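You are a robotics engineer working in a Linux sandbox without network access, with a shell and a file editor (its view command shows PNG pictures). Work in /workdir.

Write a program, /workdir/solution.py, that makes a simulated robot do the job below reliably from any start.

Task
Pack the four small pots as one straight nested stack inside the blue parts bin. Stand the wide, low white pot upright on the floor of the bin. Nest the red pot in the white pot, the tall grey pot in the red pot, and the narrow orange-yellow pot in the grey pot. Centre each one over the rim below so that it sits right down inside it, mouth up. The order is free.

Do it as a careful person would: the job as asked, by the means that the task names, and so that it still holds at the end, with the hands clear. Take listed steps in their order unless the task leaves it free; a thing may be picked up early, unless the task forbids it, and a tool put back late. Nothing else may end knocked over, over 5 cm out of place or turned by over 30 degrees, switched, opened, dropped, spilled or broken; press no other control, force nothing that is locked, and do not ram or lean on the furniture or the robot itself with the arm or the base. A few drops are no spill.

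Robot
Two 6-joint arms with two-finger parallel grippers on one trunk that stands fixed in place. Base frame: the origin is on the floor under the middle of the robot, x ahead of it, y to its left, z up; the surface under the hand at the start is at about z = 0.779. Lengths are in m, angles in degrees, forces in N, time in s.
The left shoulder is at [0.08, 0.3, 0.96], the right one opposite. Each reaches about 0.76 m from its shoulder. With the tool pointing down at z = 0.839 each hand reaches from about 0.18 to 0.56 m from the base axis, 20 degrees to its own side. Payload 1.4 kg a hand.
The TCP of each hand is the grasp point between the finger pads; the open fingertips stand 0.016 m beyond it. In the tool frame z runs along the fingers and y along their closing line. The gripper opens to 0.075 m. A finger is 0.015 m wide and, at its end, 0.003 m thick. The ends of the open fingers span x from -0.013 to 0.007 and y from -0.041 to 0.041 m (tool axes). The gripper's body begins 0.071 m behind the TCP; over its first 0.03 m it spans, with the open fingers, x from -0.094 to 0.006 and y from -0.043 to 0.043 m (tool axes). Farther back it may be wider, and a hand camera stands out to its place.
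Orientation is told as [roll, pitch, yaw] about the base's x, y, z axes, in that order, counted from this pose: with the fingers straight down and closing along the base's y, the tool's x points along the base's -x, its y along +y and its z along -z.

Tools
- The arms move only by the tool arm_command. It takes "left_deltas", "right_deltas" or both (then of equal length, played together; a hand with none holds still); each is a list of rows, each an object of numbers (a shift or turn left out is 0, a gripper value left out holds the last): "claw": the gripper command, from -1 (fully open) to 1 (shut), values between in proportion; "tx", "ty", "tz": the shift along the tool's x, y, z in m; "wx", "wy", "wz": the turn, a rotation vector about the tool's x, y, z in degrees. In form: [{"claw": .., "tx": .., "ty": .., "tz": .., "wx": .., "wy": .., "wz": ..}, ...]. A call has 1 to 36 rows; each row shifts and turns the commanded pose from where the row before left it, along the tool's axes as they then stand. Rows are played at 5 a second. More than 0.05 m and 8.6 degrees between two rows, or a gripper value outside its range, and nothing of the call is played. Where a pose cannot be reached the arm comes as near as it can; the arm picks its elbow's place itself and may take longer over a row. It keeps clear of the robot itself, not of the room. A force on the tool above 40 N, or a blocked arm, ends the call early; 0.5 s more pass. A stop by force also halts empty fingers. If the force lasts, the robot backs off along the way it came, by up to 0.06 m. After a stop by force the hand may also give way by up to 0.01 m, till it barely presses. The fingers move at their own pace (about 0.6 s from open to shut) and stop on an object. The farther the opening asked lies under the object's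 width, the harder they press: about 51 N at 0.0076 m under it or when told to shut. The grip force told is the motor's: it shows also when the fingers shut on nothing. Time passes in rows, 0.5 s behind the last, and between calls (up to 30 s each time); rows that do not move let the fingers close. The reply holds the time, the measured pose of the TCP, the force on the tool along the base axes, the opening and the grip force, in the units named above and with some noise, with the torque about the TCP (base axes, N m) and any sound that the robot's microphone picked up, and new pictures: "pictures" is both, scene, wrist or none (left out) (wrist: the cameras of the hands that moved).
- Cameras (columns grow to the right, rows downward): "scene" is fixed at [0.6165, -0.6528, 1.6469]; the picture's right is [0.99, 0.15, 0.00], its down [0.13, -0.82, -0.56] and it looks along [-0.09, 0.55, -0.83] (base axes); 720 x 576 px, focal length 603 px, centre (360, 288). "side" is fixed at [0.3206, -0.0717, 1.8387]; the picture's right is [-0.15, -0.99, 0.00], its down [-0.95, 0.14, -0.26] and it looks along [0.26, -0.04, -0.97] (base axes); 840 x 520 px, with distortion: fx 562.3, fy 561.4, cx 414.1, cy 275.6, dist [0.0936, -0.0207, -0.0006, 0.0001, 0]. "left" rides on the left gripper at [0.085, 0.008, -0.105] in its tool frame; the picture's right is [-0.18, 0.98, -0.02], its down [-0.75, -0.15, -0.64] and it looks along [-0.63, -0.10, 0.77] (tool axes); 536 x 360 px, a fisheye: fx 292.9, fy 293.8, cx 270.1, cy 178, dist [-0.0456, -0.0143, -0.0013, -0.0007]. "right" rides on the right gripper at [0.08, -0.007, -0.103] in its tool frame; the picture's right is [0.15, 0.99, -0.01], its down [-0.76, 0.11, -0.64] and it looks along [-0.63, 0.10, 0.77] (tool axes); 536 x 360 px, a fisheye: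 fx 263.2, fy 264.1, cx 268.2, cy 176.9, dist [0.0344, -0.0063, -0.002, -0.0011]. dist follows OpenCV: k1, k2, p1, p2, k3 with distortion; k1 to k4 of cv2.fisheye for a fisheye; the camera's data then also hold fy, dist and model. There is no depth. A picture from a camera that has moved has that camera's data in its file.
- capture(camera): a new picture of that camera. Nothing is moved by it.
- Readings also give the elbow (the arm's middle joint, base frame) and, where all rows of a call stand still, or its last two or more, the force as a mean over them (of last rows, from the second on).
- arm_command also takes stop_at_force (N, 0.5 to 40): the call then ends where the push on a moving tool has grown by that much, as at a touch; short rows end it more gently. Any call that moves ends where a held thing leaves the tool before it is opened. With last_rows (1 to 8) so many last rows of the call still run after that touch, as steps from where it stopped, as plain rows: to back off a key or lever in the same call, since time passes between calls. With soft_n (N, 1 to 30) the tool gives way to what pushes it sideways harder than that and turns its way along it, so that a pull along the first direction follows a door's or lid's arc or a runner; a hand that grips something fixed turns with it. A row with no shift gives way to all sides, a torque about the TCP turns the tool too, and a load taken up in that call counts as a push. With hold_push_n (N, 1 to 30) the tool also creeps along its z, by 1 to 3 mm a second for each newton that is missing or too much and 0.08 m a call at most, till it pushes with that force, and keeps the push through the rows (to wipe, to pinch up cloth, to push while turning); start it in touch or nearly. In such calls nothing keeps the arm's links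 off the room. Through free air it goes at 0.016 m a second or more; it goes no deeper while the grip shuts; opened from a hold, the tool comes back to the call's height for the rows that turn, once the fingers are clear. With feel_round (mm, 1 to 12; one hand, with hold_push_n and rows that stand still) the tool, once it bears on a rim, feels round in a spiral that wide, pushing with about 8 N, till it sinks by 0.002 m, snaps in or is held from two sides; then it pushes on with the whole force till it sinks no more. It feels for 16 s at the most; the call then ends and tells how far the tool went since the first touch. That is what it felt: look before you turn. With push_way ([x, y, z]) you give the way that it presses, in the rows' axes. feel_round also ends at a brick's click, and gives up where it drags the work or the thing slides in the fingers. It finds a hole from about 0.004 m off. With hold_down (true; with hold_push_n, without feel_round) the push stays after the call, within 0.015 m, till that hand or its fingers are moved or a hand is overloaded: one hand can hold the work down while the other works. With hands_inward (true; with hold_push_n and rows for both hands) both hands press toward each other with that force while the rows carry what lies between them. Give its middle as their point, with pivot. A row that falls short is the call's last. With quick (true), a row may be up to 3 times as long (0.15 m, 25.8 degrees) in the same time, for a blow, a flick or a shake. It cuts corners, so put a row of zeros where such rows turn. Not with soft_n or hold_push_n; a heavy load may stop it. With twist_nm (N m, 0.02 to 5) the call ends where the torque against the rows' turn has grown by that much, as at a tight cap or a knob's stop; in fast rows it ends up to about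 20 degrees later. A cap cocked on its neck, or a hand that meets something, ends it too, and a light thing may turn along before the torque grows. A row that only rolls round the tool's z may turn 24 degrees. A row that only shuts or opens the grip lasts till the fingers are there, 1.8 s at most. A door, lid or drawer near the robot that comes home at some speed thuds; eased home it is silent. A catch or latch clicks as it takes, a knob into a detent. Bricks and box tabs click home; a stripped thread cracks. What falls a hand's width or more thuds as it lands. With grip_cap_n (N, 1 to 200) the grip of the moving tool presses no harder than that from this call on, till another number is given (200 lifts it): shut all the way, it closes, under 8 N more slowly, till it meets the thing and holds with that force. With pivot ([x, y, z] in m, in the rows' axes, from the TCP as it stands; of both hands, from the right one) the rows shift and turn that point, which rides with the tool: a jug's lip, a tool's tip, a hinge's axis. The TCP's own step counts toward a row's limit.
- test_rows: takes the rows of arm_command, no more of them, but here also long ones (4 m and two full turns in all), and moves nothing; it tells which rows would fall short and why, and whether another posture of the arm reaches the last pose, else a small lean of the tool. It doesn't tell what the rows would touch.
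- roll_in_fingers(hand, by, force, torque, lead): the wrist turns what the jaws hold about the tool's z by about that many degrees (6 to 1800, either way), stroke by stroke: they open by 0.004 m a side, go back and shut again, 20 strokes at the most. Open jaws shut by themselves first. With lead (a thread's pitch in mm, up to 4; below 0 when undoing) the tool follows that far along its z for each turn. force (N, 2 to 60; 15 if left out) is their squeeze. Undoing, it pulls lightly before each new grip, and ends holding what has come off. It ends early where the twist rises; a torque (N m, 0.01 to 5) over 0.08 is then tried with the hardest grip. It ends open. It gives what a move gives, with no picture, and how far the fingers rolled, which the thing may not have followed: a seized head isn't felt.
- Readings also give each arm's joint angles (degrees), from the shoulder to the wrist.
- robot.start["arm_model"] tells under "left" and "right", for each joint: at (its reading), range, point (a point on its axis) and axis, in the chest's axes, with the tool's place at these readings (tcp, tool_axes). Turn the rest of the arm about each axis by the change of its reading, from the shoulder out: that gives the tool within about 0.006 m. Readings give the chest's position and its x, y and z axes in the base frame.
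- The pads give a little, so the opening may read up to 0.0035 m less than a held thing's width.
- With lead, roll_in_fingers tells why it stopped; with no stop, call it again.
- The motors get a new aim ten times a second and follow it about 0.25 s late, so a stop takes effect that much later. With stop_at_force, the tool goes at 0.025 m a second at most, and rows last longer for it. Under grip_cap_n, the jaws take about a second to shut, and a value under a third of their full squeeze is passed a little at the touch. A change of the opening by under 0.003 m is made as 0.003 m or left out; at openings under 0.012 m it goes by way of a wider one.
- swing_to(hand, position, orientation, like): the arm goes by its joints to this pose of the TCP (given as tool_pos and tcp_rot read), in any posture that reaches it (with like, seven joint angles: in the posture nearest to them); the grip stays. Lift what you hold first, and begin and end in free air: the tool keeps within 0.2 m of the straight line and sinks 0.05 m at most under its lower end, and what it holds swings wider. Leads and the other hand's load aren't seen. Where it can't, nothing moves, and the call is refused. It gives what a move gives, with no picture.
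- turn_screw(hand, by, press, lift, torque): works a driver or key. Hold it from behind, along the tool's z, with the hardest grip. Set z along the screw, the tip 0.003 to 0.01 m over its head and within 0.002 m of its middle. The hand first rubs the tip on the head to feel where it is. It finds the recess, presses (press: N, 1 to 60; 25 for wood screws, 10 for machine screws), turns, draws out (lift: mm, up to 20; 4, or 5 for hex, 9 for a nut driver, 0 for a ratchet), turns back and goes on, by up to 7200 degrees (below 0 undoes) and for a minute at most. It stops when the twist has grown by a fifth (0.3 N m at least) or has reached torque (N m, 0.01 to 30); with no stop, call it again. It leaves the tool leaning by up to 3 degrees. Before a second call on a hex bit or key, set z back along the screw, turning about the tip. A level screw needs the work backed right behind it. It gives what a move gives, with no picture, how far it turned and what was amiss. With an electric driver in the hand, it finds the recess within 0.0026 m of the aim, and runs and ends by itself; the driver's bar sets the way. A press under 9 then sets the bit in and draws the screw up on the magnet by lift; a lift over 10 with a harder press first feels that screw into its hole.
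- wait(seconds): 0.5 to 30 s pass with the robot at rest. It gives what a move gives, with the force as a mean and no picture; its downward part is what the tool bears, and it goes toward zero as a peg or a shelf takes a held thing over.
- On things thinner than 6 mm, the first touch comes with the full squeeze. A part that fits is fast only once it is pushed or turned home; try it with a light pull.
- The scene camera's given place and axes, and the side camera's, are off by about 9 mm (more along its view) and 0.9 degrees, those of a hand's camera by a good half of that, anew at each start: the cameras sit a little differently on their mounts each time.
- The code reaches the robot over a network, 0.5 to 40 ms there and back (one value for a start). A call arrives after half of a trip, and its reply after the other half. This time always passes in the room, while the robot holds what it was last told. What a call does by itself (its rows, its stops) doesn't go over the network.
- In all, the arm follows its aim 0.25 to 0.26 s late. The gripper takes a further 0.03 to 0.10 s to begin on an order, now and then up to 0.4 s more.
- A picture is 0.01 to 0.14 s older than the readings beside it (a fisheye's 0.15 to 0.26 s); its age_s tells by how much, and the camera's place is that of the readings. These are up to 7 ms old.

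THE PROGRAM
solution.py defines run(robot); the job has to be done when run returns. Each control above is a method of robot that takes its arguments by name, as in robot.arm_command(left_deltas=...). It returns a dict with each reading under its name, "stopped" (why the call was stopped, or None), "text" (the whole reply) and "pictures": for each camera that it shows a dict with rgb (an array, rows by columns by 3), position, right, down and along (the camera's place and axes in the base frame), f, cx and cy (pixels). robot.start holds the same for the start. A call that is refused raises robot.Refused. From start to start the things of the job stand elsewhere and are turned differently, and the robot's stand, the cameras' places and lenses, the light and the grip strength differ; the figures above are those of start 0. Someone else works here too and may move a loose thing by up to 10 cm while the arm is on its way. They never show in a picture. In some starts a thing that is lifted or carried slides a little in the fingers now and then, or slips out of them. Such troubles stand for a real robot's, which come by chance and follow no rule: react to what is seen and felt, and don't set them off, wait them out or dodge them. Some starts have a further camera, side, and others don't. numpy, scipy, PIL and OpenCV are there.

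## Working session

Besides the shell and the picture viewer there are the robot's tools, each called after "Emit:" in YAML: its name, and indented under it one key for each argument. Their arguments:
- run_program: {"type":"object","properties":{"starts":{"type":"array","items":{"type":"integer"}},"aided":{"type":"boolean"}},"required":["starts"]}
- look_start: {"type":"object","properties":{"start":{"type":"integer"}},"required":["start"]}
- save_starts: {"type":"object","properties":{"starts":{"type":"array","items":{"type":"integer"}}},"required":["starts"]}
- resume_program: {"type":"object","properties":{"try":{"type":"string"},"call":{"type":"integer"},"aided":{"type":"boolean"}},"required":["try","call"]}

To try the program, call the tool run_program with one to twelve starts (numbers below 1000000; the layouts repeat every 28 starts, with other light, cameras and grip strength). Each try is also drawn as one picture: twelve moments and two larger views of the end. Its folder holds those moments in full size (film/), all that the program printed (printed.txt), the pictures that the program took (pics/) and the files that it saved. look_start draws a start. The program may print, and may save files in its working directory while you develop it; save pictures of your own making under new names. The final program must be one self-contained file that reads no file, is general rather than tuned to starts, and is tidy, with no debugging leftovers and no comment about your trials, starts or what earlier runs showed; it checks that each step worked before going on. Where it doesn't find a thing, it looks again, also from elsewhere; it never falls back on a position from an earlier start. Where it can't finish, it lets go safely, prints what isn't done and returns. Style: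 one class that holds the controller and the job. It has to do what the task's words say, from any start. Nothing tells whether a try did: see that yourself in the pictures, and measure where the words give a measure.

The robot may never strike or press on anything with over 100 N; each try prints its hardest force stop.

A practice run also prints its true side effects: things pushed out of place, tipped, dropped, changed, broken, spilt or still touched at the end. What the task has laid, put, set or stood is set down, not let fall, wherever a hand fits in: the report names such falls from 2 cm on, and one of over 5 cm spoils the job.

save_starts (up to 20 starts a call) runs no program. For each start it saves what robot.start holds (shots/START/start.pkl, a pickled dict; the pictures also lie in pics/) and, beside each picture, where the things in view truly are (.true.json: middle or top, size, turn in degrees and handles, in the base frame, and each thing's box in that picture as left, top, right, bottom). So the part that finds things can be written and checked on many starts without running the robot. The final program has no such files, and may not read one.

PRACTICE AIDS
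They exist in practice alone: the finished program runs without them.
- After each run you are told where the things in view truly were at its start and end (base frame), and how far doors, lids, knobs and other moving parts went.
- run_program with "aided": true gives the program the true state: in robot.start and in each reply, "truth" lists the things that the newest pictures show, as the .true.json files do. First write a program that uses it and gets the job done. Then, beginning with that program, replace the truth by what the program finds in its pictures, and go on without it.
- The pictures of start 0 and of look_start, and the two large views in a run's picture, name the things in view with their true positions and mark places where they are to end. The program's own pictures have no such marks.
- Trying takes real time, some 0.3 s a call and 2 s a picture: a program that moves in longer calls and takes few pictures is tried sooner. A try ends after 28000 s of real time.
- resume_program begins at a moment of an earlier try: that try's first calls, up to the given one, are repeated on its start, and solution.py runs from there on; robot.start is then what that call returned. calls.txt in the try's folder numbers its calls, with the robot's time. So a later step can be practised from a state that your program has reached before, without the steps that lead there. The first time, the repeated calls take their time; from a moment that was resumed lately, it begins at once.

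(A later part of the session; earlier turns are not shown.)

View /workdir/v/a.png

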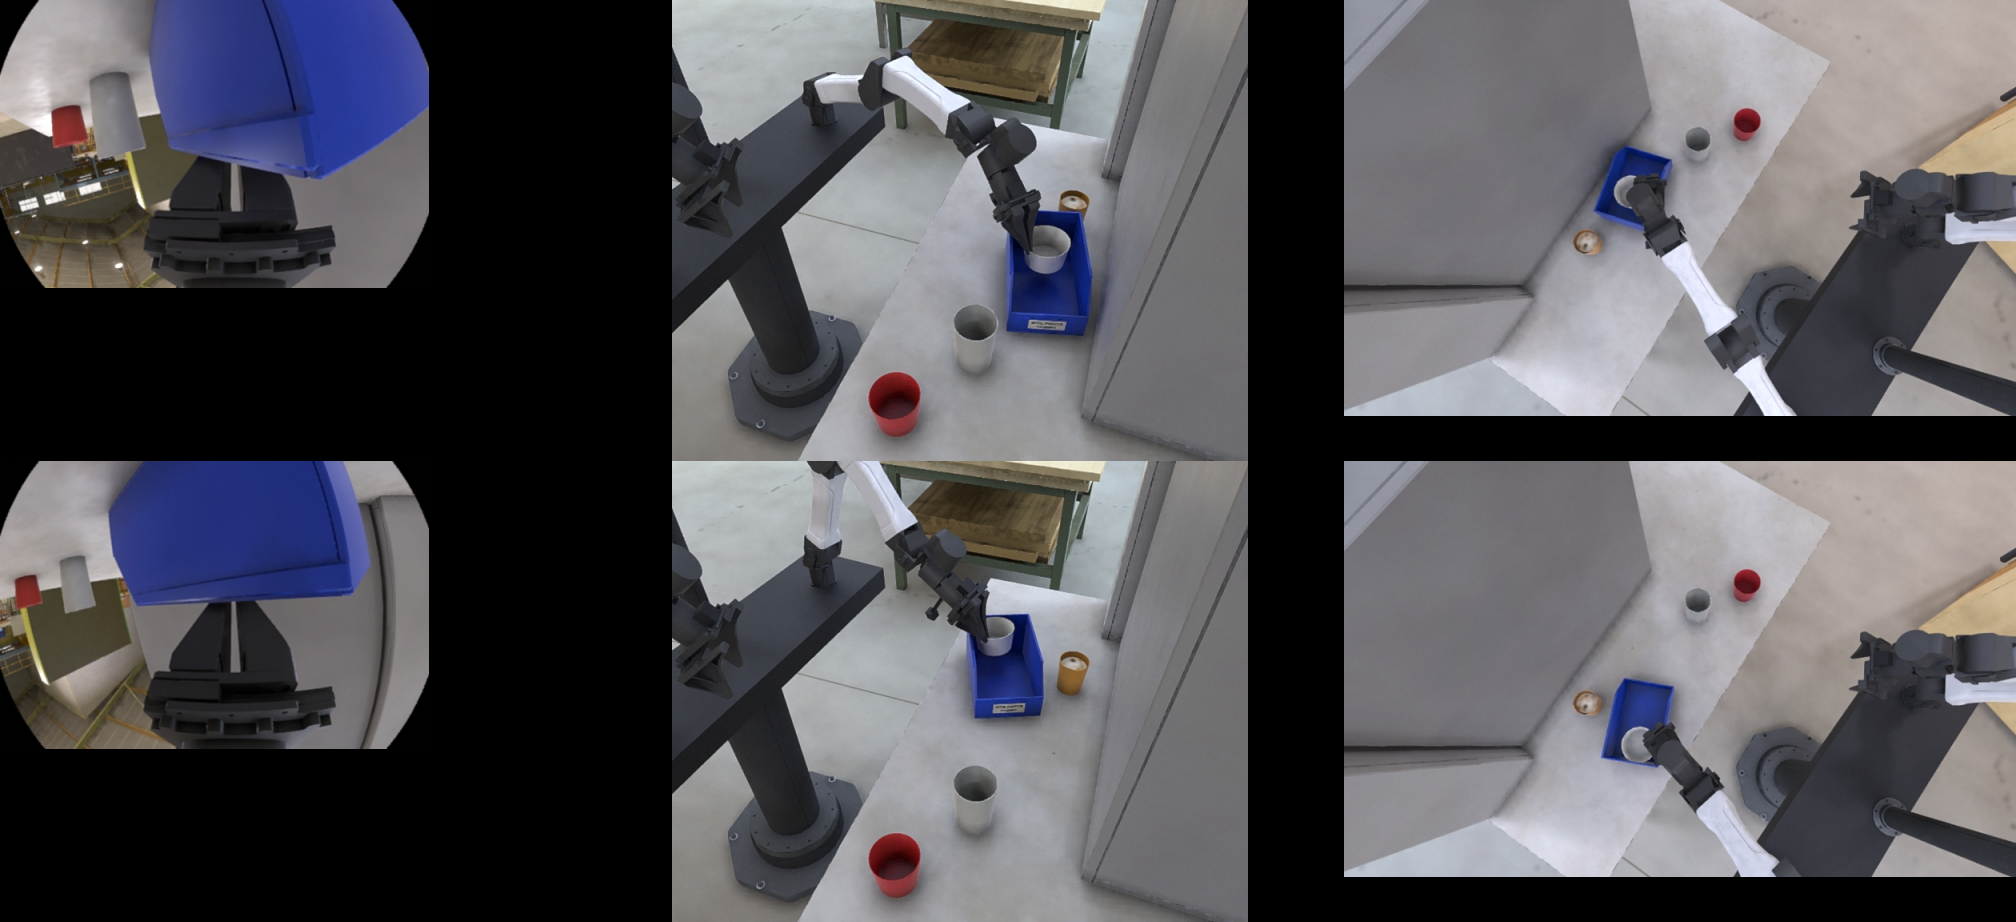

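```bash
cd /workdir && wc -l src/*.py && cat src/a_head.py && cat src/b_*.py
```

```text
  419 src/a_head.py
  121 src/c_core.py
  222 src/d_see.py
  118 src/e_move.py
  118 src/f_plan.py
  350 src/g_job.py
    5 src/z_dev.py
 1353 total
"""Nest four pots (white, red, grey, orange) as one stack inside the blue parts bin.

One Kalman filter holds the places of the things together with the errors of the
cameras and arms; it is fed by fitting outlines to the pictures.  A sampling planner
chooses grasps that are in reach and clear, and the last centimetres of every pick
and placement are steered by the hand's camera.  Lengths are in m, angles in rad.
"""
import itertools
from types import SimpleNamespace

import cv2
import numpy as np
from scipy import ndimage
from scipy.spatial import ConvexHull, cKDTree
from scipy.spatial.transform import Rotation

DEG = np.pi / 180
UP = np.array([0.0, 0.0, 1.0])
HANDS = ("left", "right")

# The arm: link lengths, the TCP from the wrist's centre, and each joint's lag by friction.
SHOULDER, UPPER_ARM, FOREARM, WRIST = 0.02, 0.264, 0.2522, 0.074
ELBOW_STRAIGHT = 13.76 * DEG
TCP_OFFSET = np.array([0.044, 0.0, 0.1663])
JOINT_LAG = np.array([0.2, 0.7, 0.5, 0.45, 0.3, 0.3]) * DEG
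JOINT_RANGE = np.array([[-140, -85, 2, -88, -88, -118], [140, 115, 173, 88, 88, 118]]) * DEG
FOLDED = np.array([0, -40, 130, 50, 0, 0]) * DEG
LOOKOUT = np.array([0, 10, 65, 80, 0, 0]) * DEG
DOWN = np.diag([-1.0, 1.0, -1.0])
OPEN = 0.075
# How far the tool may lie from where the joint model puts it.
PLAY = np.array(3 * [0.0025] + 3 * [0.4 * DEG])

# The +y finger in tool axes, y counted from its pad: its outline as the hand's camera
# sees it, and the corners of its solid.
MIRROR = np.array([1.0, -1.0, 1.0])
FINGER_OUTLINE = np.array([
    [-0.0507, 0.0022, -0.0367], [-0.0069, -0.0003, 0.0129], [0.006, 0.0001, 0.0165],
    [0.0068, 0.0029, 0.016], [0.007, 0.0076, -0.0113], [0.0069, 0.0239, -0.0501],
    [0.0038, 0.0256, -0.0653]])
FINGER_SOLID = np.vstack([FINGER_OUTLINE, [[0.004, 0.003, -0.066], [-0.09, 0.003, -0.066],
                                           [-0.09, 0.02, -0.066]]])
# The middle of each hand camera's housing, in tool axes.
HOUSING = {"left": (0.091, 0.009, -0.12), "right": (0.091, -0.009, -0.12)}
PALM_SOLID = np.array(list(itertools.product((-0.094, 0.004), (-0.05, 0.05), (-0.1, -0.062))))

# Nominal shapes; the size of each thing is measured as a scale on them.
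# Pots, from the outermost inward: rim radius, foot radius, height.
POTS = {"white": (0.0436, 0.0385, 0.0504), "red": (0.0386, 0.0335, 0.0702),
        "grey": (0.0353, 0.0311, 0.1104), "orange": (0.0319, 0.028, 0.08)}
# The bin: half width, half length, height, height of the low front, length of the slope.
BIN = (0.0725, 0.111, 0.115, 0.053, 0.048)
# What each pot stands in, and how high over the foot of that its floor or taper stops it.
BELOW = {"white": ("bin", 0.004), "red": ("white", 0.004), "grey": ("red", 0.0235), "orange": ("grey", 0.02)}
# The depth of the bench in front of the cabinet that stands on it.
STRIP = 0.405
COLOURED = ("bin", "red", "orange")

# The planner's costs: of setting a pot down for a new grasp, and of what is not worth trying.
REGRASP, HOPELESS = 4.0, 300.0
HEADINGS = np.arange(0, 360, 4) * DEG
# A pot that sits higher than this over its place has stuck on its way down.
STUCK = 0.008


# ---------------------------------------------------------------- geometry

def unit(v):
    return v / np.maximum(np.linalg.norm(v, axis=-1, keepdims=True), 1e-12)


def turn(vector):
    """Rotation matrix of a rotation vector."""
    return cv2.Rodrigues(np.asarray(vector, float))[0]


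def about(axis, angle):
    """Rotation matrices about the coordinate axis 0, 1 or 2."""
    i, j = (axis + 1) % 3, (axis + 2) % 3
    rot = np.zeros(np.shape(angle) + (3, 3))
    rot[..., axis, axis] = 1
    rot[..., i, i] = rot[..., j, j] = np.cos(angle)
    rot[..., j, i] = np.sin(angle)
    rot[..., i, j] = -rot[..., j, i]
    return rot


def frame(place=(0, 0, 0), rot=np.eye(3)):
    """4 x 4 poses from places and rotation matrices."""
    place = np.asarray(place, float)
    pose = np.zeros(np.broadcast_shapes(place.shape[:-1], rot.shape[:-2]) + (4, 4))
    pose[..., :3, :3], pose[..., :3, 3], pose[..., 3, 3] = rot, place, 1
    return pose


def apply(pose, points):
    return points @ np.swapaxes(pose[..., :3, :3], -1, -2) + pose[..., None, :3, 3]


def shifted(pose, shift):
    return frame(pose[..., :3, 3] + shift, pose[..., :3, :3])


def nudged(pose, twist):
    """The pose shifted, and turned about its own origin, along the outer axes."""
    return frame(pose[..., :3, 3] + twist[:3], turn(twist[3:6]) @ pose[..., :3, :3])


def difference(goal, pose):
    """The twist that nudges the pose to the goal."""
    spin = Rotation.from_matrix(goal[:3, :3] @ pose[:3, :3].T).as_rotvec()
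    return np.r_[goal[:3, 3] - pose[:3, 3], spin]


def grid(*axes):
    return np.stack(np.meshgrid(*axes, indexing="ij"), -1).reshape(-1, len(axes))


def steeply(excess):
    return np.exp(np.minimum(excess, 8))


def midpoints(count):
    return (np.arange(count) + 0.5) / count


def blocked(points, eye, faces, solid):
    """Which points lie behind a solid face of a convex body, seen from the eye."""
    slope = (points - eye) @ faces[:, :3].T + 1e-12
    hit = -(faces[:, :3] @ eye + faces[:, 3]) / slope
    enter, leave = np.where(slope < 0, hit, -np.inf), np.where(slope > 0, hit, np.inf)
    first, last = enter.max(1), leave.min(1)
    return (first < last) & (last > 0) & (
        (first < 1) & solid[enter.argmax(1)] | (last < 1) & solid[leave.argmin(1)])


# ---------------------------------------------------------------- kinematics

def chain(base, q):
    """Points and axes of the six joints, and the tool's pose."""
    swing = about(2, q[..., 0])
    pitch = np.cumsum(q[..., 1:4], -1)
    upper, fore, hand = (swing @ about(1, angle) for angle in
                         (pitch[..., 0], pitch[..., 1] - ELBOW_STRAIGHT, pitch[..., 2]))
    shoulder = base + SHOULDER * swing[..., 0]
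    elbow = shoulder + UPPER_ARM * upper[..., 2]
    wrist = elbow + FOREARM * fore[..., 2]
    centre = wrist + WRIST * hand[..., 2]
    rot = hand @ about(0, q[..., 4]) @ about(2, q[..., 5])
    points = np.stack([base + 0 * elbow, shoulder, elbow, wrist, centre, centre], -2)
    axes = np.stack([swing[..., 2]] + 3 * [swing[..., 1]] + [hand[..., 0], rot[..., 2]], -2)
    return points, axes, frame(centre + rot @ TCP_OFFSET, rot)


def joints_for(base, pose, least_bend):
    """Joint angles that come nearest to tool poses, and the reach left (below 0: too far)."""
    centre = pose[..., :3, 3] - pose[..., :3, :3] @ TCP_OFFSET - base
    swing = np.arctan2(centre[..., 1], centre[..., 0])
    rot = about(2, -swing) @ pose[..., :3, :3]
    pitch = np.arctan2(rot[..., 0, 2], rot[..., 2, 2]) % (2 * np.pi)
    out = np.hypot(centre[..., 0], centre[..., 1]) - SHOULDER - WRIST * np.sin(pitch)
    up = centre[..., 2] - WRIST * np.cos(pitch)
    span = np.hypot(out, up)
    bend = np.arccos(np.clip((span ** 2 - UPPER_ARM ** 2 - FOREARM ** 2)
                             / (2 * UPPER_ARM * FOREARM), -1, np.cos(least_bend)))
    lean = np.arctan2(out, up) - np.arctan2(FOREARM * np.sin(bend),
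                                            UPPER_ARM + FOREARM * np.cos(bend))
    elbow = bend + ELBOW_STRAIGHT
    q = np.stack([swing, lean, elbow, pitch - lean - elbow,
                  np.arcsin(np.clip(-rot[..., 1, 2], -1, 1)),
                  np.arctan2(rot[..., 1, 0], rot[..., 1, 1])], -1)
    return q, UPPER_ARM + FOREARM - span


def between(start, goal, step):
    """Poses on the straight way to the goal, about a step apart."""
    twist = difference(goal, start)
    count = int(max(np.linalg.norm(twist[:3]), 0.2 * np.linalg.norm(twist[3:])) / step) + 1
    return np.array([nudged(start, twist * (i + 1) / count) for i in range(count)])


def rows_through(base, path):
    """Rows that lead from the first joint angles of a path through the others, easing out."""
    def steps(part):
        poses = chain(base, np.array(part))[2]
        moves = np.linalg.inv(poses[:-1]) @ poses[1:]
        return np.c_[moves[:, :3, 3], Rotation.from_matrix(moves[:, :3, :3]).as_rotvec() / DEG]

    fine = [path[0]]
    for start, end in zip(path, path[1:]):
        for count in itertools.count(2):
            part = np.linspace(start, end, count)
            if (np.linalg.norm(steps(part).reshape(-1, 2, 3), axis=2) < (0.04, 8)).all():
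                break
        fine += list(part[1:])
    fine[-1:] = [fine[-2] + share * (fine[-1] - fine[-2]) for share in (0.55, 0.85, 1)]
    return [dict(zip(("tx", "ty", "tz", "wx", "wy", "wz"), row)) for row in steps(fine).tolist()]


# ---------------------------------------------------------------- pictures

def pixels(view, points):
    """Pixels of points given in the camera's axes."""
    x, y, z = np.moveaxis(points, -1, 0)
    k = view.dist
    if view.fisheye:
        r = np.hypot(x, y) + 1e-9
        angle = np.minimum(np.arctan2(r, z), 1.45)
        s = angle * angle
        gain = angle * (1 + s * (k[0] + s * (k[1] + s * (k[2] + s * k[3])))) / r
        u, v = x * gain, y * gain
    else:
        z = np.maximum(z, 1e-3)
        x, y = x / z, y / z
        s = np.minimum(x * x + y * y, 1.5)
        gain = 1 + s * (k[0] + s * (k[1] + s * k[4])) + 2 * (k[2] * y + k[3] * x) * (s < 1.5)
        u, v = x * gain + k[3] * s, y * gain + k[2] * s
    return np.stack([u, v], -1) * view.focal + view.centre


def project(view, eye, points):
    return pixels(view, (points - eye[:3, 3]) @ eye[:3, :3])


def project_edges(view, eye, points, tangents):
    """Pixels of edge points and the unit normals there."""
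    at = project(view, eye, points)
    along = unit(project(view, eye, points + 1e-3 * tangents) - at)
    return at, along[..., ::-1] * [-1, 1]


def sample(image, at):
    """Bilinear look-up for an array of pixels of any shape."""
    flat = at.reshape(-1, 2).astype(np.float32)
    rows = np.resize(flat, (-(-len(flat) // 512), 512, 2))
    found = cv2.remap(image, rows, None, cv2.INTER_LINEAR, borderMode=cv2.BORDER_CONSTANT)
    return found.reshape(-1, *image.shape[2:])[:len(flat)].reshape(at.shape[:-1] + image.shape[2:])


def make_view(name, picture):
    """A picture with its lens, its edge directions and its colour maps."""
    rgb = np.asarray(picture["rgb"], np.float32)
    image = cv2.GaussianBlur(rgb, (0, 0), 0.7)
    soft = np.log(cv2.GaussianBlur(rgb, (0, 0), 1.0) + 25)
    gx, gy = cv2.Sobel(soft, -1, 1, 0) / 8, cv2.Sobel(soft, -1, 0, 1) / 8
    xx, xy, yy = (cv2.GaussianBlur(g.sum(2), (0, 0), 0.8) for g in (gx * gx, gx * gy, gy * gy))
    noise = 5 * np.percentile(xx + yy, 40) + 0.012 ** 2
    r, g, b = np.moveaxis(image / (image.sum(2, keepdims=True) + 30), 2, 0)
    tints = {"bin": b - np.maximum(r, g), "red": r - 1.7 * np.maximum(g, b) + 0.04,
             "orange": np.minimum(np.minimum(r - 0.04, 1.4 * g) - 1.45 * b, 2.1 * g - r + 0.1)}
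    lit = cv2.morphologyEx((image.max(2) > 14).astype(np.uint8), cv2.MORPH_CLOSE, np.ones((15, 15)))
    u, _, vt = np.linalg.svd(np.column_stack([picture[k] for k in ("right", "down", "along")]))
    return SimpleNamespace(
        name=name, image=image, pose=frame(picture["position"], u @ vt),
        focal=np.array([picture["f"], picture.get("fy", picture["f"])]),
        centre=np.array([picture["cx"], picture["cy"]]) - 0.5,
        dist=np.r_[picture.get("dist", []), np.zeros(5)], fisheye=picture.get("model") == "fisheye",
        grain=np.dstack([xx - yy, 2 * xy]) / (xx + yy + np.float32(noise))[..., None],
        colour={k: np.clip((tint - 0.06) / 0.08, 0, 1) for k, tint in tints.items()},
        valid=cv2.erode(lit, np.ones((7, 7)), borderValue=0).astype(np.float32))


def edge_support(view, at, normals):
    """Near 1 where the picture has an edge that runs the expected way, else 0 or less."""
    nx, ny = normals[..., 0], normals[..., 1]
    grain = sample(view.grain, at)
    return grain[..., 0] * (nx * nx - ny * ny) + grain[..., 1] * 2 * nx * ny


def nearest_edges(view, at, normals, reach):
    """Offsets along the normals to the likeliest edges, and how distinct these are."""
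    steps = np.arange(-reach - 1, reach + 1.01, 0.5)
    side = normals[:, None, ::-1] * [-1.5, 1.5]
    line = at[:, None] + steps[:, None] * normals[:, None]
    shade = sum(sample(view.image, line + k * side) for k in (-1, 0, 1)) / 3
    slope = np.linalg.norm(shade[:, 4:] - shade[:, :-4], axis=2) / (shade.mean((1, 2))[:, None] + 30)
    before, here, after, steps = slope[:, :-2], slope[:, 1:-1], slope[:, 2:], steps[3:-3]
    merit = (here >= before) * (here > after) * here ** 0.7 * np.exp(-(steps / (0.9 * reach)) ** 2)
    best = np.arange(len(at)), merit.argmax(1)
    a, b, c, found = before[best], here[best], after[best], merit[best] > 0
    offset = steps[best[1]] + 0.25 * (a - c) / np.minimum(a - 2 * b + c, -1e-9)
    return np.where(found, offset, 0), found * b * b / (b * b + 0.06 ** 2)


# ---------------------------------------------------------------- shapes

def polyline(corners, counts):
    """Points along a line of corners, with the line's direction at each."""
    runs = list(zip(corners, np.diff(corners, axis=0), counts))
    return (np.vstack([start + np.outer(midpoints(n), run) for start, run, n in runs]),
            np.vstack([np.tile(unit(run), (n, 1)) for _, run, n in runs]))


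def corners_of(name):
    """Corners of a thing's convex hull in its own axes, from the middle of its foot."""
    if name == "bin":
        wide, long, high, front, slope = BIN
        side = ((long, 0), (long, high), (slope - long, high), (-long, front), (-long, 0))
        return np.array([[x, y, z] for x in (-wide, wide) for y, z in side])
    rim, foot, height = POTS[name]
    ring = about(2, 2 * np.pi * midpoints(20))[..., 0]
    return np.vstack([foot * ring, rim * ring + height * UP])


def bin_outline(eye, spacing):
    """Points and tangents of the bin's silhouette; the eye is in the bin's axes."""
    corners = corners_of("bin")
    ahead = unit(corners.mean(0) - eye)
    right = unit(np.cross(ahead, [0.3, 0.5, 0.01]))
    seen = (corners - eye) @ np.column_stack([right, np.cross(ahead, right), ahead])
    loop = ConvexHull(seen[:, :2] / np.maximum(seen[:, 2:], 1e-3)).vertices[::-1]
    loop = corners[np.r_[loop, loop[0]]]
    lengths = np.linalg.norm(np.diff(loop, axis=0), axis=1)
    points, tangents = polyline(loop, np.ceil(lengths / spacing).astype(int))
    return points, tangents, np.full(len(points), spacing), np.ones(len(points), bool)


def pot_outline(name, eye, count, axis=UP):
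    """Points, tangents, lengths and silhouette flags of the edges that a pot shows.

    The eyes, of which there may be many, and the points count from its foot.
    """
    rim, foot, height = POTS[name]
    level = (eye * axis).sum(-1, keepdims=True)
    flat = eye - level * axis
    distance = np.linalg.norm(flat, axis=-1, keepdims=True) + 1e-9
    graze = np.arccos(np.clip((foot + (rim - foot) * level / height) / distance, -1, 1))
    run, one = midpoints(count), np.ones_like(graze)
    near, far = (2 * run - 1) * graze, graze + 2 * run * (np.pi - graze)
    above, below = level > height, level < 0
    parts = [(near, 1, 2 * graze * rim * np.where(above, 1.5, 1), ~above, -1),
             (far, above, 2 * (np.pi - graze) * (rim * above + foot * below), True, 2 * above - 1),
             (near, 0, 2 * graze * foot * (1 if name in COLOURED else 0.5), True, 1),
             (graze * np.sign(run - 0.5), 2 * run % 1, 2 * height * (graze > 0.3), True, 0)]
    angle, rise, length, outer, sense = (
        np.concatenate([part[k] * one * np.ones(count) for part in parts], -1) for k in range(5))
    toward, axis = (flat / distance)[..., None, :], np.asarray(axis)[..., None, :]
    beside = np.cross(axis, toward)
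    cos, sin, rise, sense = (a[..., None] for a in (np.cos(angle), np.sin(angle), rise, sense))
    radial = cos * toward + sin * beside
    slant = radial * (rim - foot) + axis * height
    tangents = np.where(sense == 0, np.sign(sin) * slant / height, sense * (cos * beside - sin * toward))
    return radial * foot + rise * slant, tangents, length / count, outer > 0


def finger_outline(width):
    points, tangents = polyline(FINGER_OUTLINE + [0, width / 2, 0], (8, 3, 3, 5, 8, 3))
    return np.vstack([points, points * MIRROR]), np.vstack([tangents, -tangents * MIRROR])



def surface_of(name):
    """Points all over the walls of a thing, in its own axes."""
    corners = corners_of(name)
    if name == "bin":
        tops = polyline(corners[[1, 2, 3, 8, 7, 6, 1]], (30, 14, 24, 14, 30, 24))[0]
        tops = np.vstack([tops, tops * [0.925, 0.95, 1]])
        feet = tops * [1, 1, 0]
    else:
        feet, tops = np.split(corners, 2)
    return np.linspace(feet, tops, 18).reshape(-1, 3)


def hand_balls(hand, width):
    """Centres and radii of balls that cover the hand and its camera, in tool axes."""
    back = polyline(np.array([[0.005, 0, 0.017, 0.002], [0.003, 0, -0.011, 0.004],
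                              [-0.004, 0, -0.05, 0.012], [-0.006, 0, -0.066, 0.012]]), (4, 4, 1))[0]
    edge = np.linspace([-0.006, 0, 0.011, 0.002], [-0.075, 0, -0.064, 0.008], 9)
    finger = np.vstack([back, edge])
    finger[:, 1] = width / 2 + finger[:, 3]
    palm = grid([-0.005, -0.03, -0.058, -0.083], [-0.032, 0, 0.032], [-0.082], [0.014])
    wrist = [[-0.044, 0, z, 0.033] for z in (-0.115, -0.14, -0.166, -0.24)] + [[-0.09, 0, -0.166, 0.035]]
    boom = np.linspace([0, 0, -0.115, 0.007], [*HOUSING[hand], 0.007], 6)
    return np.vstack([finger, finger * [1, -1, 1, 1], palm, wrist, boom, [[*HOUSING[hand], 0.017]]])


def grasp_pose(name, side, tilt, depth, ahead=0.0):
    """The tool's pose in a pot's axes, tilted toward +x with its tips this deep under the rim.

    Side 1 or -1 pinches the wall on that side; side 0 centres the hand on the pot.
    """
    rim, foot, height = POTS[name]
    rot = about(0, -side * (rim - foot) / height) @ about(1, -tilt) @ DOWN
    middle = 0.45 * depth * np.tan(tilt) - 0.01 * np.cos(tilt) ** 3
    tip = [(middle if side else min(middle + 0.003, 0.008)) + ahead, side * (rim - 0.002), height - depth]
    return frame(tip - rot @ FINGER_OUTLINE[2], rot)


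def grasps_of(name, bare=1.0):
    """Ways to hold a pot whose wall is bare this far down from the rim.

    Each has the tool's pose and opening for taking the pot and for leaving it, and a cost.
    """
    def add(side, take, wide, leave, free, cost):
        grasps.append(SimpleNamespace(side=side, take=take, wide=wide, leave=leave, free=free, cost=cost))

    grasps, (rim, _, height) = [], POTS[name]
    for tilt in np.array([0, 12, 22, 30, 37, 43, 48, 53, 57, 61, 65, 69, 73, 76]) * DEG:
        steep = (tilt / (55 * DEG)) ** 4
        if name == "orange":
            for short in (0, 0.005, 0.01, 0.015, 0.02) if tilt > 63 * DEG else (0,):
                pose = grasp_pose(name, 0, tilt, min(0.014 + short / 2, bare), -short)
                add(0, pose, OPEN, pose, OPEN, steep + (short / 0.005) ** 2)
        elif tilt < 70 * DEG:
            depth = min(0.016 if name == "white" else 0.019, 0.034 / np.tan(tilt + 1e-6), bare)
            for side in (1, -1):
                pose = grasp_pose(name, side, tilt, depth)
                add(side, pose, 0.026, pose, 0.016, steep)
    # An empty pot that is too far away for these is pinched by its near wall, which tips it.
    for side, lean in itertools.product((1, -1), np.array([40, 48, 55, 61, 66]) * DEG):
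        if name != "orange":
            pose = grasp_pose(name, side, 0, 0.014)
            wide = 0.012 + 0.014 * np.tan(lean)
            hinge = frame([0, side * (rim - 0.002), height])
            take = hinge @ frame(rot=about(0, -side * lean)) @ np.linalg.inv(hinge) @ pose
            add(side, take @ frame([0, side * (wide / 2 - 0.005), 0]), wide, pose, 0.016, 5 + (lean / (50 * DEG)) ** 4)
    return grasps

cat: 'src/b_*.py': No such file or directory
```

```bash
cd /workdir && cat src/c_core.py
```

```text
class PotPacker:
    """The controller and the job."""

    def __init__(self, robot):
        self.robot = robot
        self.reading = dict(robot.start)
        self.fixed = [name for name in robot.start["pictures"] if name not in HANDS]
        self.slots, self.mean, self.cov = {}, np.zeros(0), np.zeros((0, 0))
        self.things, self.arms, self.ground = {}, {}, np.zeros((0, 3))
        self.stack, self.spot, self.snags = [], np.zeros(3), []
        self.edge = self.move = None
        self.believe("bench", [0.015], [0.779])
        for camera in self.fixed:
            self.believe(camera, 3 * [0.009] + 3 * [0.7 * DEG])
        for name in ("bin", *POTS):
            self.believe((name, "scale"), [0.04 if name == "bin" else 0.008], [1.0])
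        for hand in HANDS:
            chest = np.array(robot.start["chest position"])
            axis = robot.start["arm_model"][hand]["point"][0]
            arm = self.arms[hand] = SimpleNamespace(base=chest + [axis[0], axis[1], 0], q=None, lag=JOINT_LAG)
            self.believe((hand, "mount"), 3 * [0.005] + 3 * [0.3 * DEG])
            self.believe((hand, "joints"), np.array([1, 1.2, 2, 2, 2, 3, 1, 1, 1]) * DEG)
            self.believe((hand, "play"), PLAY)
            self.read_arm(hand)
            arm.aim = arm.q
            seen = make_view(hand, robot.start["pictures"][hand])
            arm.mount = np.linalg.inv(chain(arm.base, arm.q)[2]) @ seen.pose
            # The joints' errors turn the tool by degrees but shift it by millimetres only.
            postures = np.array([[0, 27, 93, 60, 0, 0], [0, 45, 60, 30, 0, 0]]) * DEG
            _, jacobian = self.sensitivity(lambda: np.ravel([self.tool(hand, q)[:3, 3] for q in postures]))
            self.cov = self.cov - self.gain(jacobian, 0.008 ** 2 * np.eye(6)) @ jacobian @ self.cov

    # ------------------------------------------------------------ the estimate

    def believe(self, key, spread, mean=0.0):
        """Start, or start afresh, one block of the estimate."""
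        if key not in self.slots:
            self.slots[key] = len(self.mean) + np.arange(len(spread))
            self.mean, self.cov = (np.pad(a, (0, len(spread))) for a in (self.mean, self.cov))
        slot = self.slots[key]
        self.mean[slot] = mean
        self.cov[slot] = self.cov[:, slot] = 0
        self.cov[slot, slot] = np.square(spread)

    def loosen(self, key, spread):
        slot = self.slots[key]
        self.cov[slot, slot] += np.square(spread)

    def value(self, key):
        return self.mean[self.slots[key]]

    def bench(self):
        return self.value("bench")[0]

    def scale(self, name):
        return self.value((name, "scale"))[0]

    def joint_error(self, hand, q):
        """True minus read joint angles: an offset each, and the sag of the pitch joints."""
        error = self.value((hand, "joints"))
        lever = np.sin(np.cumsum(q[..., 1:4], -1) - [0, ELBOW_STRAIGHT, 0])
        sag = np.zeros_like(q)
        sag[..., 1:4] = error[6:] * (lever @ np.array([[0.6, 0, 0], [0.35, 0.8, 0], [0.1, 0.25, 1]]))
        return error[:6] + sag

    def tool(self, hand, q=None):
        """The true pose of the tool at these joint readings."""
        arm = self.arms[hand]
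        q = arm.q if q is None else q
        return nudged(chain(arm.base, q + self.joint_error(hand, q))[2], self.value((hand, "play")))

    def eye(self, view):
        """The true pose of the camera that took a view, while the arms have not moved since."""
        if view.name in HANDS:
            return self.tool(view.name) @ nudged(self.arms[view.name].mount, self.value((view.name, "mount")))
        return nudged(view.pose, self.value(view.name))

    def carrier(self, holder):
        """Pose of what bears a thing: a hand, another thing, or else the bench."""
        if holder in HANDS:
            return self.tool(holder)
        return self.pose(holder) if holder else frame(self.bench() * UP)

    def pose(self, name):
        """Pose of a thing: the middle of its foot, with z toward its mouth."""
        thing = self.things[name]
        return self.carrier(thing.holder) @ nudged(thing.origin, self.value(name))

    def locate(self, name, pose, spread, holder=None):
        """Take a thing to be about there."""
        self.things[name] = SimpleNamespace(holder=holder, origin=np.linalg.inv(self.carrier(holder)) @ pose)
        self.believe(name, spread)

    def sensitivity(self, function):
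        """The function's value, and its Jacobian by the estimate."""
        value = function()
        jacobian = np.zeros((len(value), len(self.mean)))
        for i in np.flatnonzero(np.diag(self.cov) > 0):
            self.mean[i] += 1e-6
            jacobian[:, i] = (function() - value) / 1e-6
            self.mean[i] -= 1e-6
        return value, jacobian

    def gain(self, jacobian, noise):
        spread = jacobian @ self.cov
        return np.linalg.solve(spread @ jacobian.T + noise, spread).T


    def unsettle(self, name, shift, tilt=0.0):
        """Allow for a thing having slid: on its support, or about the fingers that hold it."""
        thing, slot = self.things[name], self.slots[name]
        if thing.holder in HANDS:
            spins = tilt * thing.origin[:3, :2].T
            modes = np.vstack([shift * np.eye(6)[:3], np.c_[np.cross(spins, thing.origin[:3, 3]), spins]])
            self.cov[np.ix_(slot, slot)] += modes.T @ modes
        else:
            self.loosen(name, [shift, shift, 0, 0, 0, 5 * shift * (name == "bin")])

    def mouth(self, name):
        return self.pose(name)[:3] @ [0, 0, POTS[name][2] * self.scale(name), 1]
```

```bash
cd /workdir && cat src/d_see.py
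```

```text
    # ------------------------------------------------------------ seeing

    def view(self, camera, picture):
        """A view in which the camera's own hand is masked out."""
        view = make_view(camera, picture)
        if camera in HANDS:
            eye = nudged(self.arms[camera].mount, self.value((camera, "mount")))
            finger = FINGER_SOLID + [0, self.reading[camera + "_width"] / 2, 0]
            pieces = [finger[:5], finger[[0, 4, 5, 6, 7, 8, 9]]]
            mask = np.zeros(view.valid.shape, np.uint8)
            for solid in pieces + [piece * MIRROR for piece in pieces] + [PALM_SOLID]:
                at = project(view, eye, (solid[:, None] + solid).reshape(-1, 3) / 2)
                cv2.fillConvexPoly(mask, cv2.convexHull(np.round(at).astype(np.int32)), 1)
            view.valid *= 1 - cv2.dilate(mask, np.ones((7, 7)))
        return view

    def calibrate_mount(self, hand, picture):
        """Find the hand camera's true place on its bracket from the fingers' outline."""
        view, key = make_view(hand, picture), (hand, "mount")
        points, tangents = finger_outline(self.reading[hand + "_width"])
        mount = self.arms[hand].mount
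        normals = project_edges(view, mount, points, tangents)[1]
        shifts = grid(*3 * [np.arange(-0.021, 0.0211, 0.0015)])
        at, shade = project(view, mount, points - shifts[:, None]), np.log(view.image.mean(2) + 20)
        step = np.clip(sample(shade, at - 3 * normals) - sample(shade, at + 3 * normals), -0.6, 0.6)
        prior = self.mean.copy()
        self.mean[self.slots[key][:3]] = shifts[step.mean(1).argmax()]

        def relative():
            return np.linalg.inv(nudged(mount, self.value(key)))[:3].ravel()

        chain_rule = self.sensitivity(relative)[1]
        for reach in (5, 4, 3, 2, 2):
            cov = self.fit_edges(view, relative(), chain_rule, prior, points, tangents, 2.0, reach)
        self.cov = cov

    def fit_edges(self, view, relative, chain_rule, prior, points, tangents, weights, reach):
        """One step of the iterated filter; moves the mean and returns the covariance."""
        rot, place = np.hsplit(relative.reshape(3, 4), [3])
        seen = points @ rot.T + place.T
        at, normals = project_edges(view, np.eye(4), seen, tangents @ rot.T)
        offsets, distinct = nearest_edges(view, at, normals, reach)
        slope = np.stack([((pixels(view, seen + 1e-5 * e) - at) * normals).sum(1) for e in np.eye(3)], 1)
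        jacobian = (1e5 * slope[:, :, None] * np.c_[points, np.ones(len(at))][:, None]).reshape(-1, 12)
        jacobian = jacobian @ chain_rule
        trust = weights * distinct / (1 + (offsets / (0.3 * reach + 0.4)) ** 2) + 1e-6
        shared = np.c_[0.3 * normals, 0.5 * np.sign(((at - at.mean(0)) * normals).sum(1))]
        gain = self.gain(jacobian, np.diag(0.6 ** 2 / trust) + shared @ shared.T)
        self.mean = prior + gain @ (offsets + jacobian @ (self.mean - prior))
        cov = self.cov - gain @ jacobian @ self.cov
        return (cov + cov.T) / 2

    def in_sight(self, view, points, own=None):
        """Which points of the room neither a thing nor an arm hides from the camera."""
        eye = self.eye(view)[:3, 3]
        clear = np.ones(len(points), bool)
        for name in self.things:
            if name != own:
                local = apply(np.linalg.inv(self.pose(name)), np.vstack([points, eye])) / self.scale(name)
                faces = ConvexHull(corners_of(name)).equations
                clear &= ~blocked(local[:-1], local[-1], faces, faces[:, 2] < 0.3)
        for hand in HANDS:
            if hand != view.name:
                rays = points - eye
                for centre, radius in zip(*self.arm_balls(hand)):
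                    part = np.clip(rays @ (centre - eye) / (rays * rays).sum(1), 0, 1)
                    clear &= np.linalg.norm(eye + part[:, None] * rays - centre, axis=1) > radius
        return clear

    def outline(self, view, name):
        """The edges of a thing that nothing hides, in its own axes, and their share of all."""
        eye, pose, scale = self.eye(view), self.pose(name), self.scale(name)
        local = apply(np.linalg.inv(pose), eye[None, :3, 3])[0] / scale
        pixel = np.linalg.norm(local - 0.05 * UP) / view.focal[0]
        points, tangents, lengths, outer = (
            bin_outline(local, 6 * pixel) if name == "bin" else pot_outline(name, local, 30))
        weights = np.minimum(lengths / (4 * pixel), 1.5)
        where = apply(pose, scale * points)
        aside = 2.5 * pixel * unit(np.cross(where - eye[:3, 3], tangents @ pose[:3, :3].T))
        keep = self.in_sight(view, np.vstack([where + aside, where - aside]), name).reshape(2, -1).all(0)
        keep &= weights > 0
        return SimpleNamespace(points=points[keep], tangents=tangents[keep], weights=weights[keep],
                               outer=outer[keep], whole=weights.sum())

    def support(self, view, name, points, tangents, outer, middle):
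        """How well the picture bears out each edge point (camera axes), and whether it shows it."""
        at, normals = project_edges(view, np.eye(4), points, tangents)
        outward = 2.5 * normals * np.sign(((at - pixels(view, middle)) * normals).sum(-1, keepdims=True))
        merit = edge_support(view, at, normals)
        if name in COLOURED:
            inside, outside = sample(view.colour[name], at - outward), sample(view.colour[name], at + outward)
            merit *= np.minimum(0.3 + 2 * (inside + outside), 1)
            merit = np.where(outer, 0.4 * merit + 0.7 * (inside - outside) - 0.1, 0.6 * merit)
        else:
            merit = merit - sample(sum(view.colour.values()), at - outward) * outer * np.maximum(merit, 0)
        return merit, sample(view.valid, at)

    def register(self, view, name):
        """Fit a thing where it is expected.  True: seen; False: not there; None: cannot tell."""
        def relative():
            pose = np.linalg.inv(self.eye(view)) @ self.pose(name)
            return (pose[:3] * np.r_[3 * [self.scale(name)], 1]).ravel()

        def judge(edges, shifts):
            rot, place = np.hsplit(relative().reshape(3, 4), [3])
            merit, shown = self.support(view, name, edges.points @ rot.T + place.T + shifts[:, None],
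                                        edges.tangents @ rot.T, edges.outer,
                                        rot @ middle[:3] + place.T + shifts[:, None])
            return (merit * shown) @ edges.weights, shown @ edges.weights

        middle, still = np.r_[corners_of(name).mean(0), 1], np.zeros((1, 3))
        edges = self.outline(view, name)
        if len(edges.points) < 8 or judge(edges, still)[1][0] < max(8, 0.2 * edges.whole):
            return None
        value, chain_rule = self.sensitivity(relative)
        centre, moves = value.reshape(3, 4) @ middle, middle @ chain_rule.reshape(3, 4, -1)
        spread = moves @ self.cov @ moves.T + 1e-8 * np.eye(3)
        right = unit(np.cross([0, 1, 0], centre))
        axes = np.array([right, np.cross(unit(centre), right), unit(centre)])
        distance = np.linalg.norm(centre)
        step = distance / view.focal[0] * np.array([1.5, 1.5, distance / 0.04]) * ((2, 2, 0.8) if name == "bin" else 1)
        counts = np.minimum(3.5 * np.sqrt(np.diag(axes @ spread @ axes.T)) / step + 1, (20, 20, 5)).astype(int)
        shifts = grid(*(np.arange(-n, n + 1) for n in counts)) * step @ axes
        surprise = (shifts @ np.linalg.inv(spread) * shifts).sum(1)
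        shifts, surprise = shifts[surprise < 25], surprise[surprise < 25]
        merit, shown = judge(edges, shifts)
        best = shifts[np.argmax((merit - 0.15 * shown) / edges.weights.sum() - 0.006 * surprise)]
        prior = self.mean
        self.mean = prior + self.cov @ moves.T @ np.linalg.solve(spread, best)
        for reach in (10, 7, 5, 3, 2, 2) if name == "bin" else (5, 4, 3, 2, 2):
            edges = self.outline(view, name)
            if len(edges.points) < 8:
                self.mean = prior
                return None
            value = relative()
            shown = sample(view.valid, pixels(view, apply(value.reshape(3, 4), edges.points)))
            cov = self.fit_edges(view, value, chain_rule, prior, edges.points, edges.tangents,
                                 edges.weights * shown, reach)
        (merit,), (shown,) = judge(edges, still)
        self.note("fit", view.name, name, round(merit / (shown + 1e-6), 2), round(shown), round(shown / edges.whole, 2))  # DEV
        if shown > 6 and merit > 0.33 * shown + 1:
            self.cov = cov
            return True
        self.mean = prior
        return False if shown > 0.5 * edges.whole else None

    def evidence(self, views, name, feet, axes=UP):
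        """For each view, how much it speaks for a pot with its foot at each of these places."""
        found = np.zeros((len(views), len(feet)))
        axes = np.broadcast_to(axes, feet.shape)
        for row, view in zip(found, views):
            eye = self.eye(view)
            middles = (feet + POTS[name][2] / 2 * axes - eye[:3, 3]) @ eye[:3, :3]
            likely = cv2.dilate(view.colour[name] if name in COLOURED else view.valid, np.ones((35, 35)))
            chosen = np.flatnonzero(sample(likely, pixels(view, middles)) > 0.5)
            for part in np.array_split(chosen, len(chosen) // 4000 + 1) if len(chosen) else ():
                points, tangents, lengths, outer = pot_outline(name, eye[:3, 3] - feet[part], 10, axes[part])
                merit, shown = self.support(view, name, (points + feet[part, None] - eye[:3, 3]) @ eye[:3, :3],
                                            tangents @ eye[:3, :3], outer, middles[part, None])
                row[part] = (merit * shown * lengths).sum(1) / lengths.sum(1)
        return found

    def find_pot(self, views, name, near, within):
        """Search the bench around a place for a standing pot, and fit it."""
        steps = np.arange(-within, within, 0.004)
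        feet = np.c_[grid(steps, steps) + near[:2], np.full(len(steps) ** 2, self.bench())]
        free = np.min([np.linalg.norm(feet - arm.base, axis=1) for arm in self.arms.values()], 0) < 0.95
        for other in self.things:
            if other not in (name, "bin"):
                free &= np.linalg.norm((feet - self.pose(other)[:3, 3])[:, :2], axis=1) > 0.055
        found = np.zeros((len(views), len(feet)))
        found[:, free] = self.evidence(views, name, feet[free])
        found = ndimage.maximum_filter(found.reshape(-1, len(steps), len(steps)), (1, 3, 3))
        total = ndimage.gaussian_filter(np.maximum(found - 0.15, 0).sum(0), 0.7).ravel()
        self.note("find", name, feet[total.argmax()], total.max(), total[np.linalg.norm(feet - feet[total.argmax()], axis=1) > 0.04].max())  # DEV
        return feet[total.argmax()], total.max()

    def find_bin(self, views):
        """Search for the bin by its colour, then by its outline at each turn."""
        spots = np.c_[grid(np.arange(0, 1.1, 0.01), np.arange(-1, 1, 0.01)), np.full(22000, self.bench())]
        blue = sum(sample(view.colour["bin"], project(view, self.eye(view), spots + 0.06 * UP)) for view in views)
        near = spots[ndimage.gaussian_filter(blue.reshape(110, 200), 6, mode="constant").argmax()]
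        places = near + grid(*2 * [np.arange(-0.07, 0.071, 0.005)], [0])
        best = (0.0, None)
        for rot in about(2, np.arange(0, 360, 5) * DEG):
            total = 0
            for view in views:
                eye = self.eye(view)
                points, tangents, _, outer = bin_outline((eye[:3, 3] - near) @ rot, 0.015)
                middles = (places[:, None] + 0.05 * UP - eye[:3, 3]) @ eye[:3, :3]
                merit, shown = self.support(view, "bin", middles + (points - 0.05 * UP) @ rot.T @ eye[:3, :3],
                                            tangents @ rot.T @ eye[:3, :3], outer, middles)
                total = total + ndimage.grey_dilation((merit * shown).mean(1).reshape(29, 29), 3).ravel()
            if total.max() > best[0]:
                best = (total.max(), frame(places[total.argmax()], rot))
        return best[::-1]

    def find_edge(self, views):
        """Put axes on the bench's edge between the robot and the things, with x pointing inward."""
        standing = np.vstack([apply(self.pose(name), corners_of(name)) for name in self.things])
        middle = np.r_[standing[:, :2].mean(0), self.bench()]
        if self.edge is None:
            rots = about(2, np.arange(-85, 85, 0.5) * DEG)
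            offsets = (rots[..., 0] @ standing.T).min(1)[:, None] - np.arange(-0.03, 0.2, 0.003)
        else:
            rots = self.edge[:3, :3] @ about(2, np.arange(-3, 3.1, 0.5) * DEG)
            foot = self.edge[:3] @ (np.linalg.solve(self.edge, [*middle, 1]) * [0, 1, 0, 1])
            offsets = (rots[..., 0] @ foot)[:, None] + np.arange(-0.03, 0.031, 0.003)
        total = np.zeros(offsets.shape)
        for row, rot, offset in zip(total, rots, offsets):
            inward, along, _ = rot.T
            feet = middle + np.outer(offset - middle @ inward, inward)
            points = feet[:, None] + np.outer(np.linspace(-0.4, 0.4, 80), along)
            for view in views:
                at, normals = project_edges(view, self.eye(view), points, along)
                merit = (edge_support(view, at, normals) * sample(view.valid, at)).mean(1)
                row += (ndimage.grey_dilation(merit, 3) + merit) * (offset > 0.05)
        best = np.unravel_index(total.argmax(), total.shape)
        self.edge = frame(offsets[best] * rots[best[0], :, 0], rots[best[0]])
        self.ground = np.vstack([self.ground, apply(np.linalg.inv(self.edge), standing)])
        self.note("edge", total.max(), np.arctan2(self.edge[1, 0], self.edge[0, 0]) / DEG, np.linalg.norm(self.edge[:3, 3]), "deepest", self.ground[:, 0].max())  # DEV
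```

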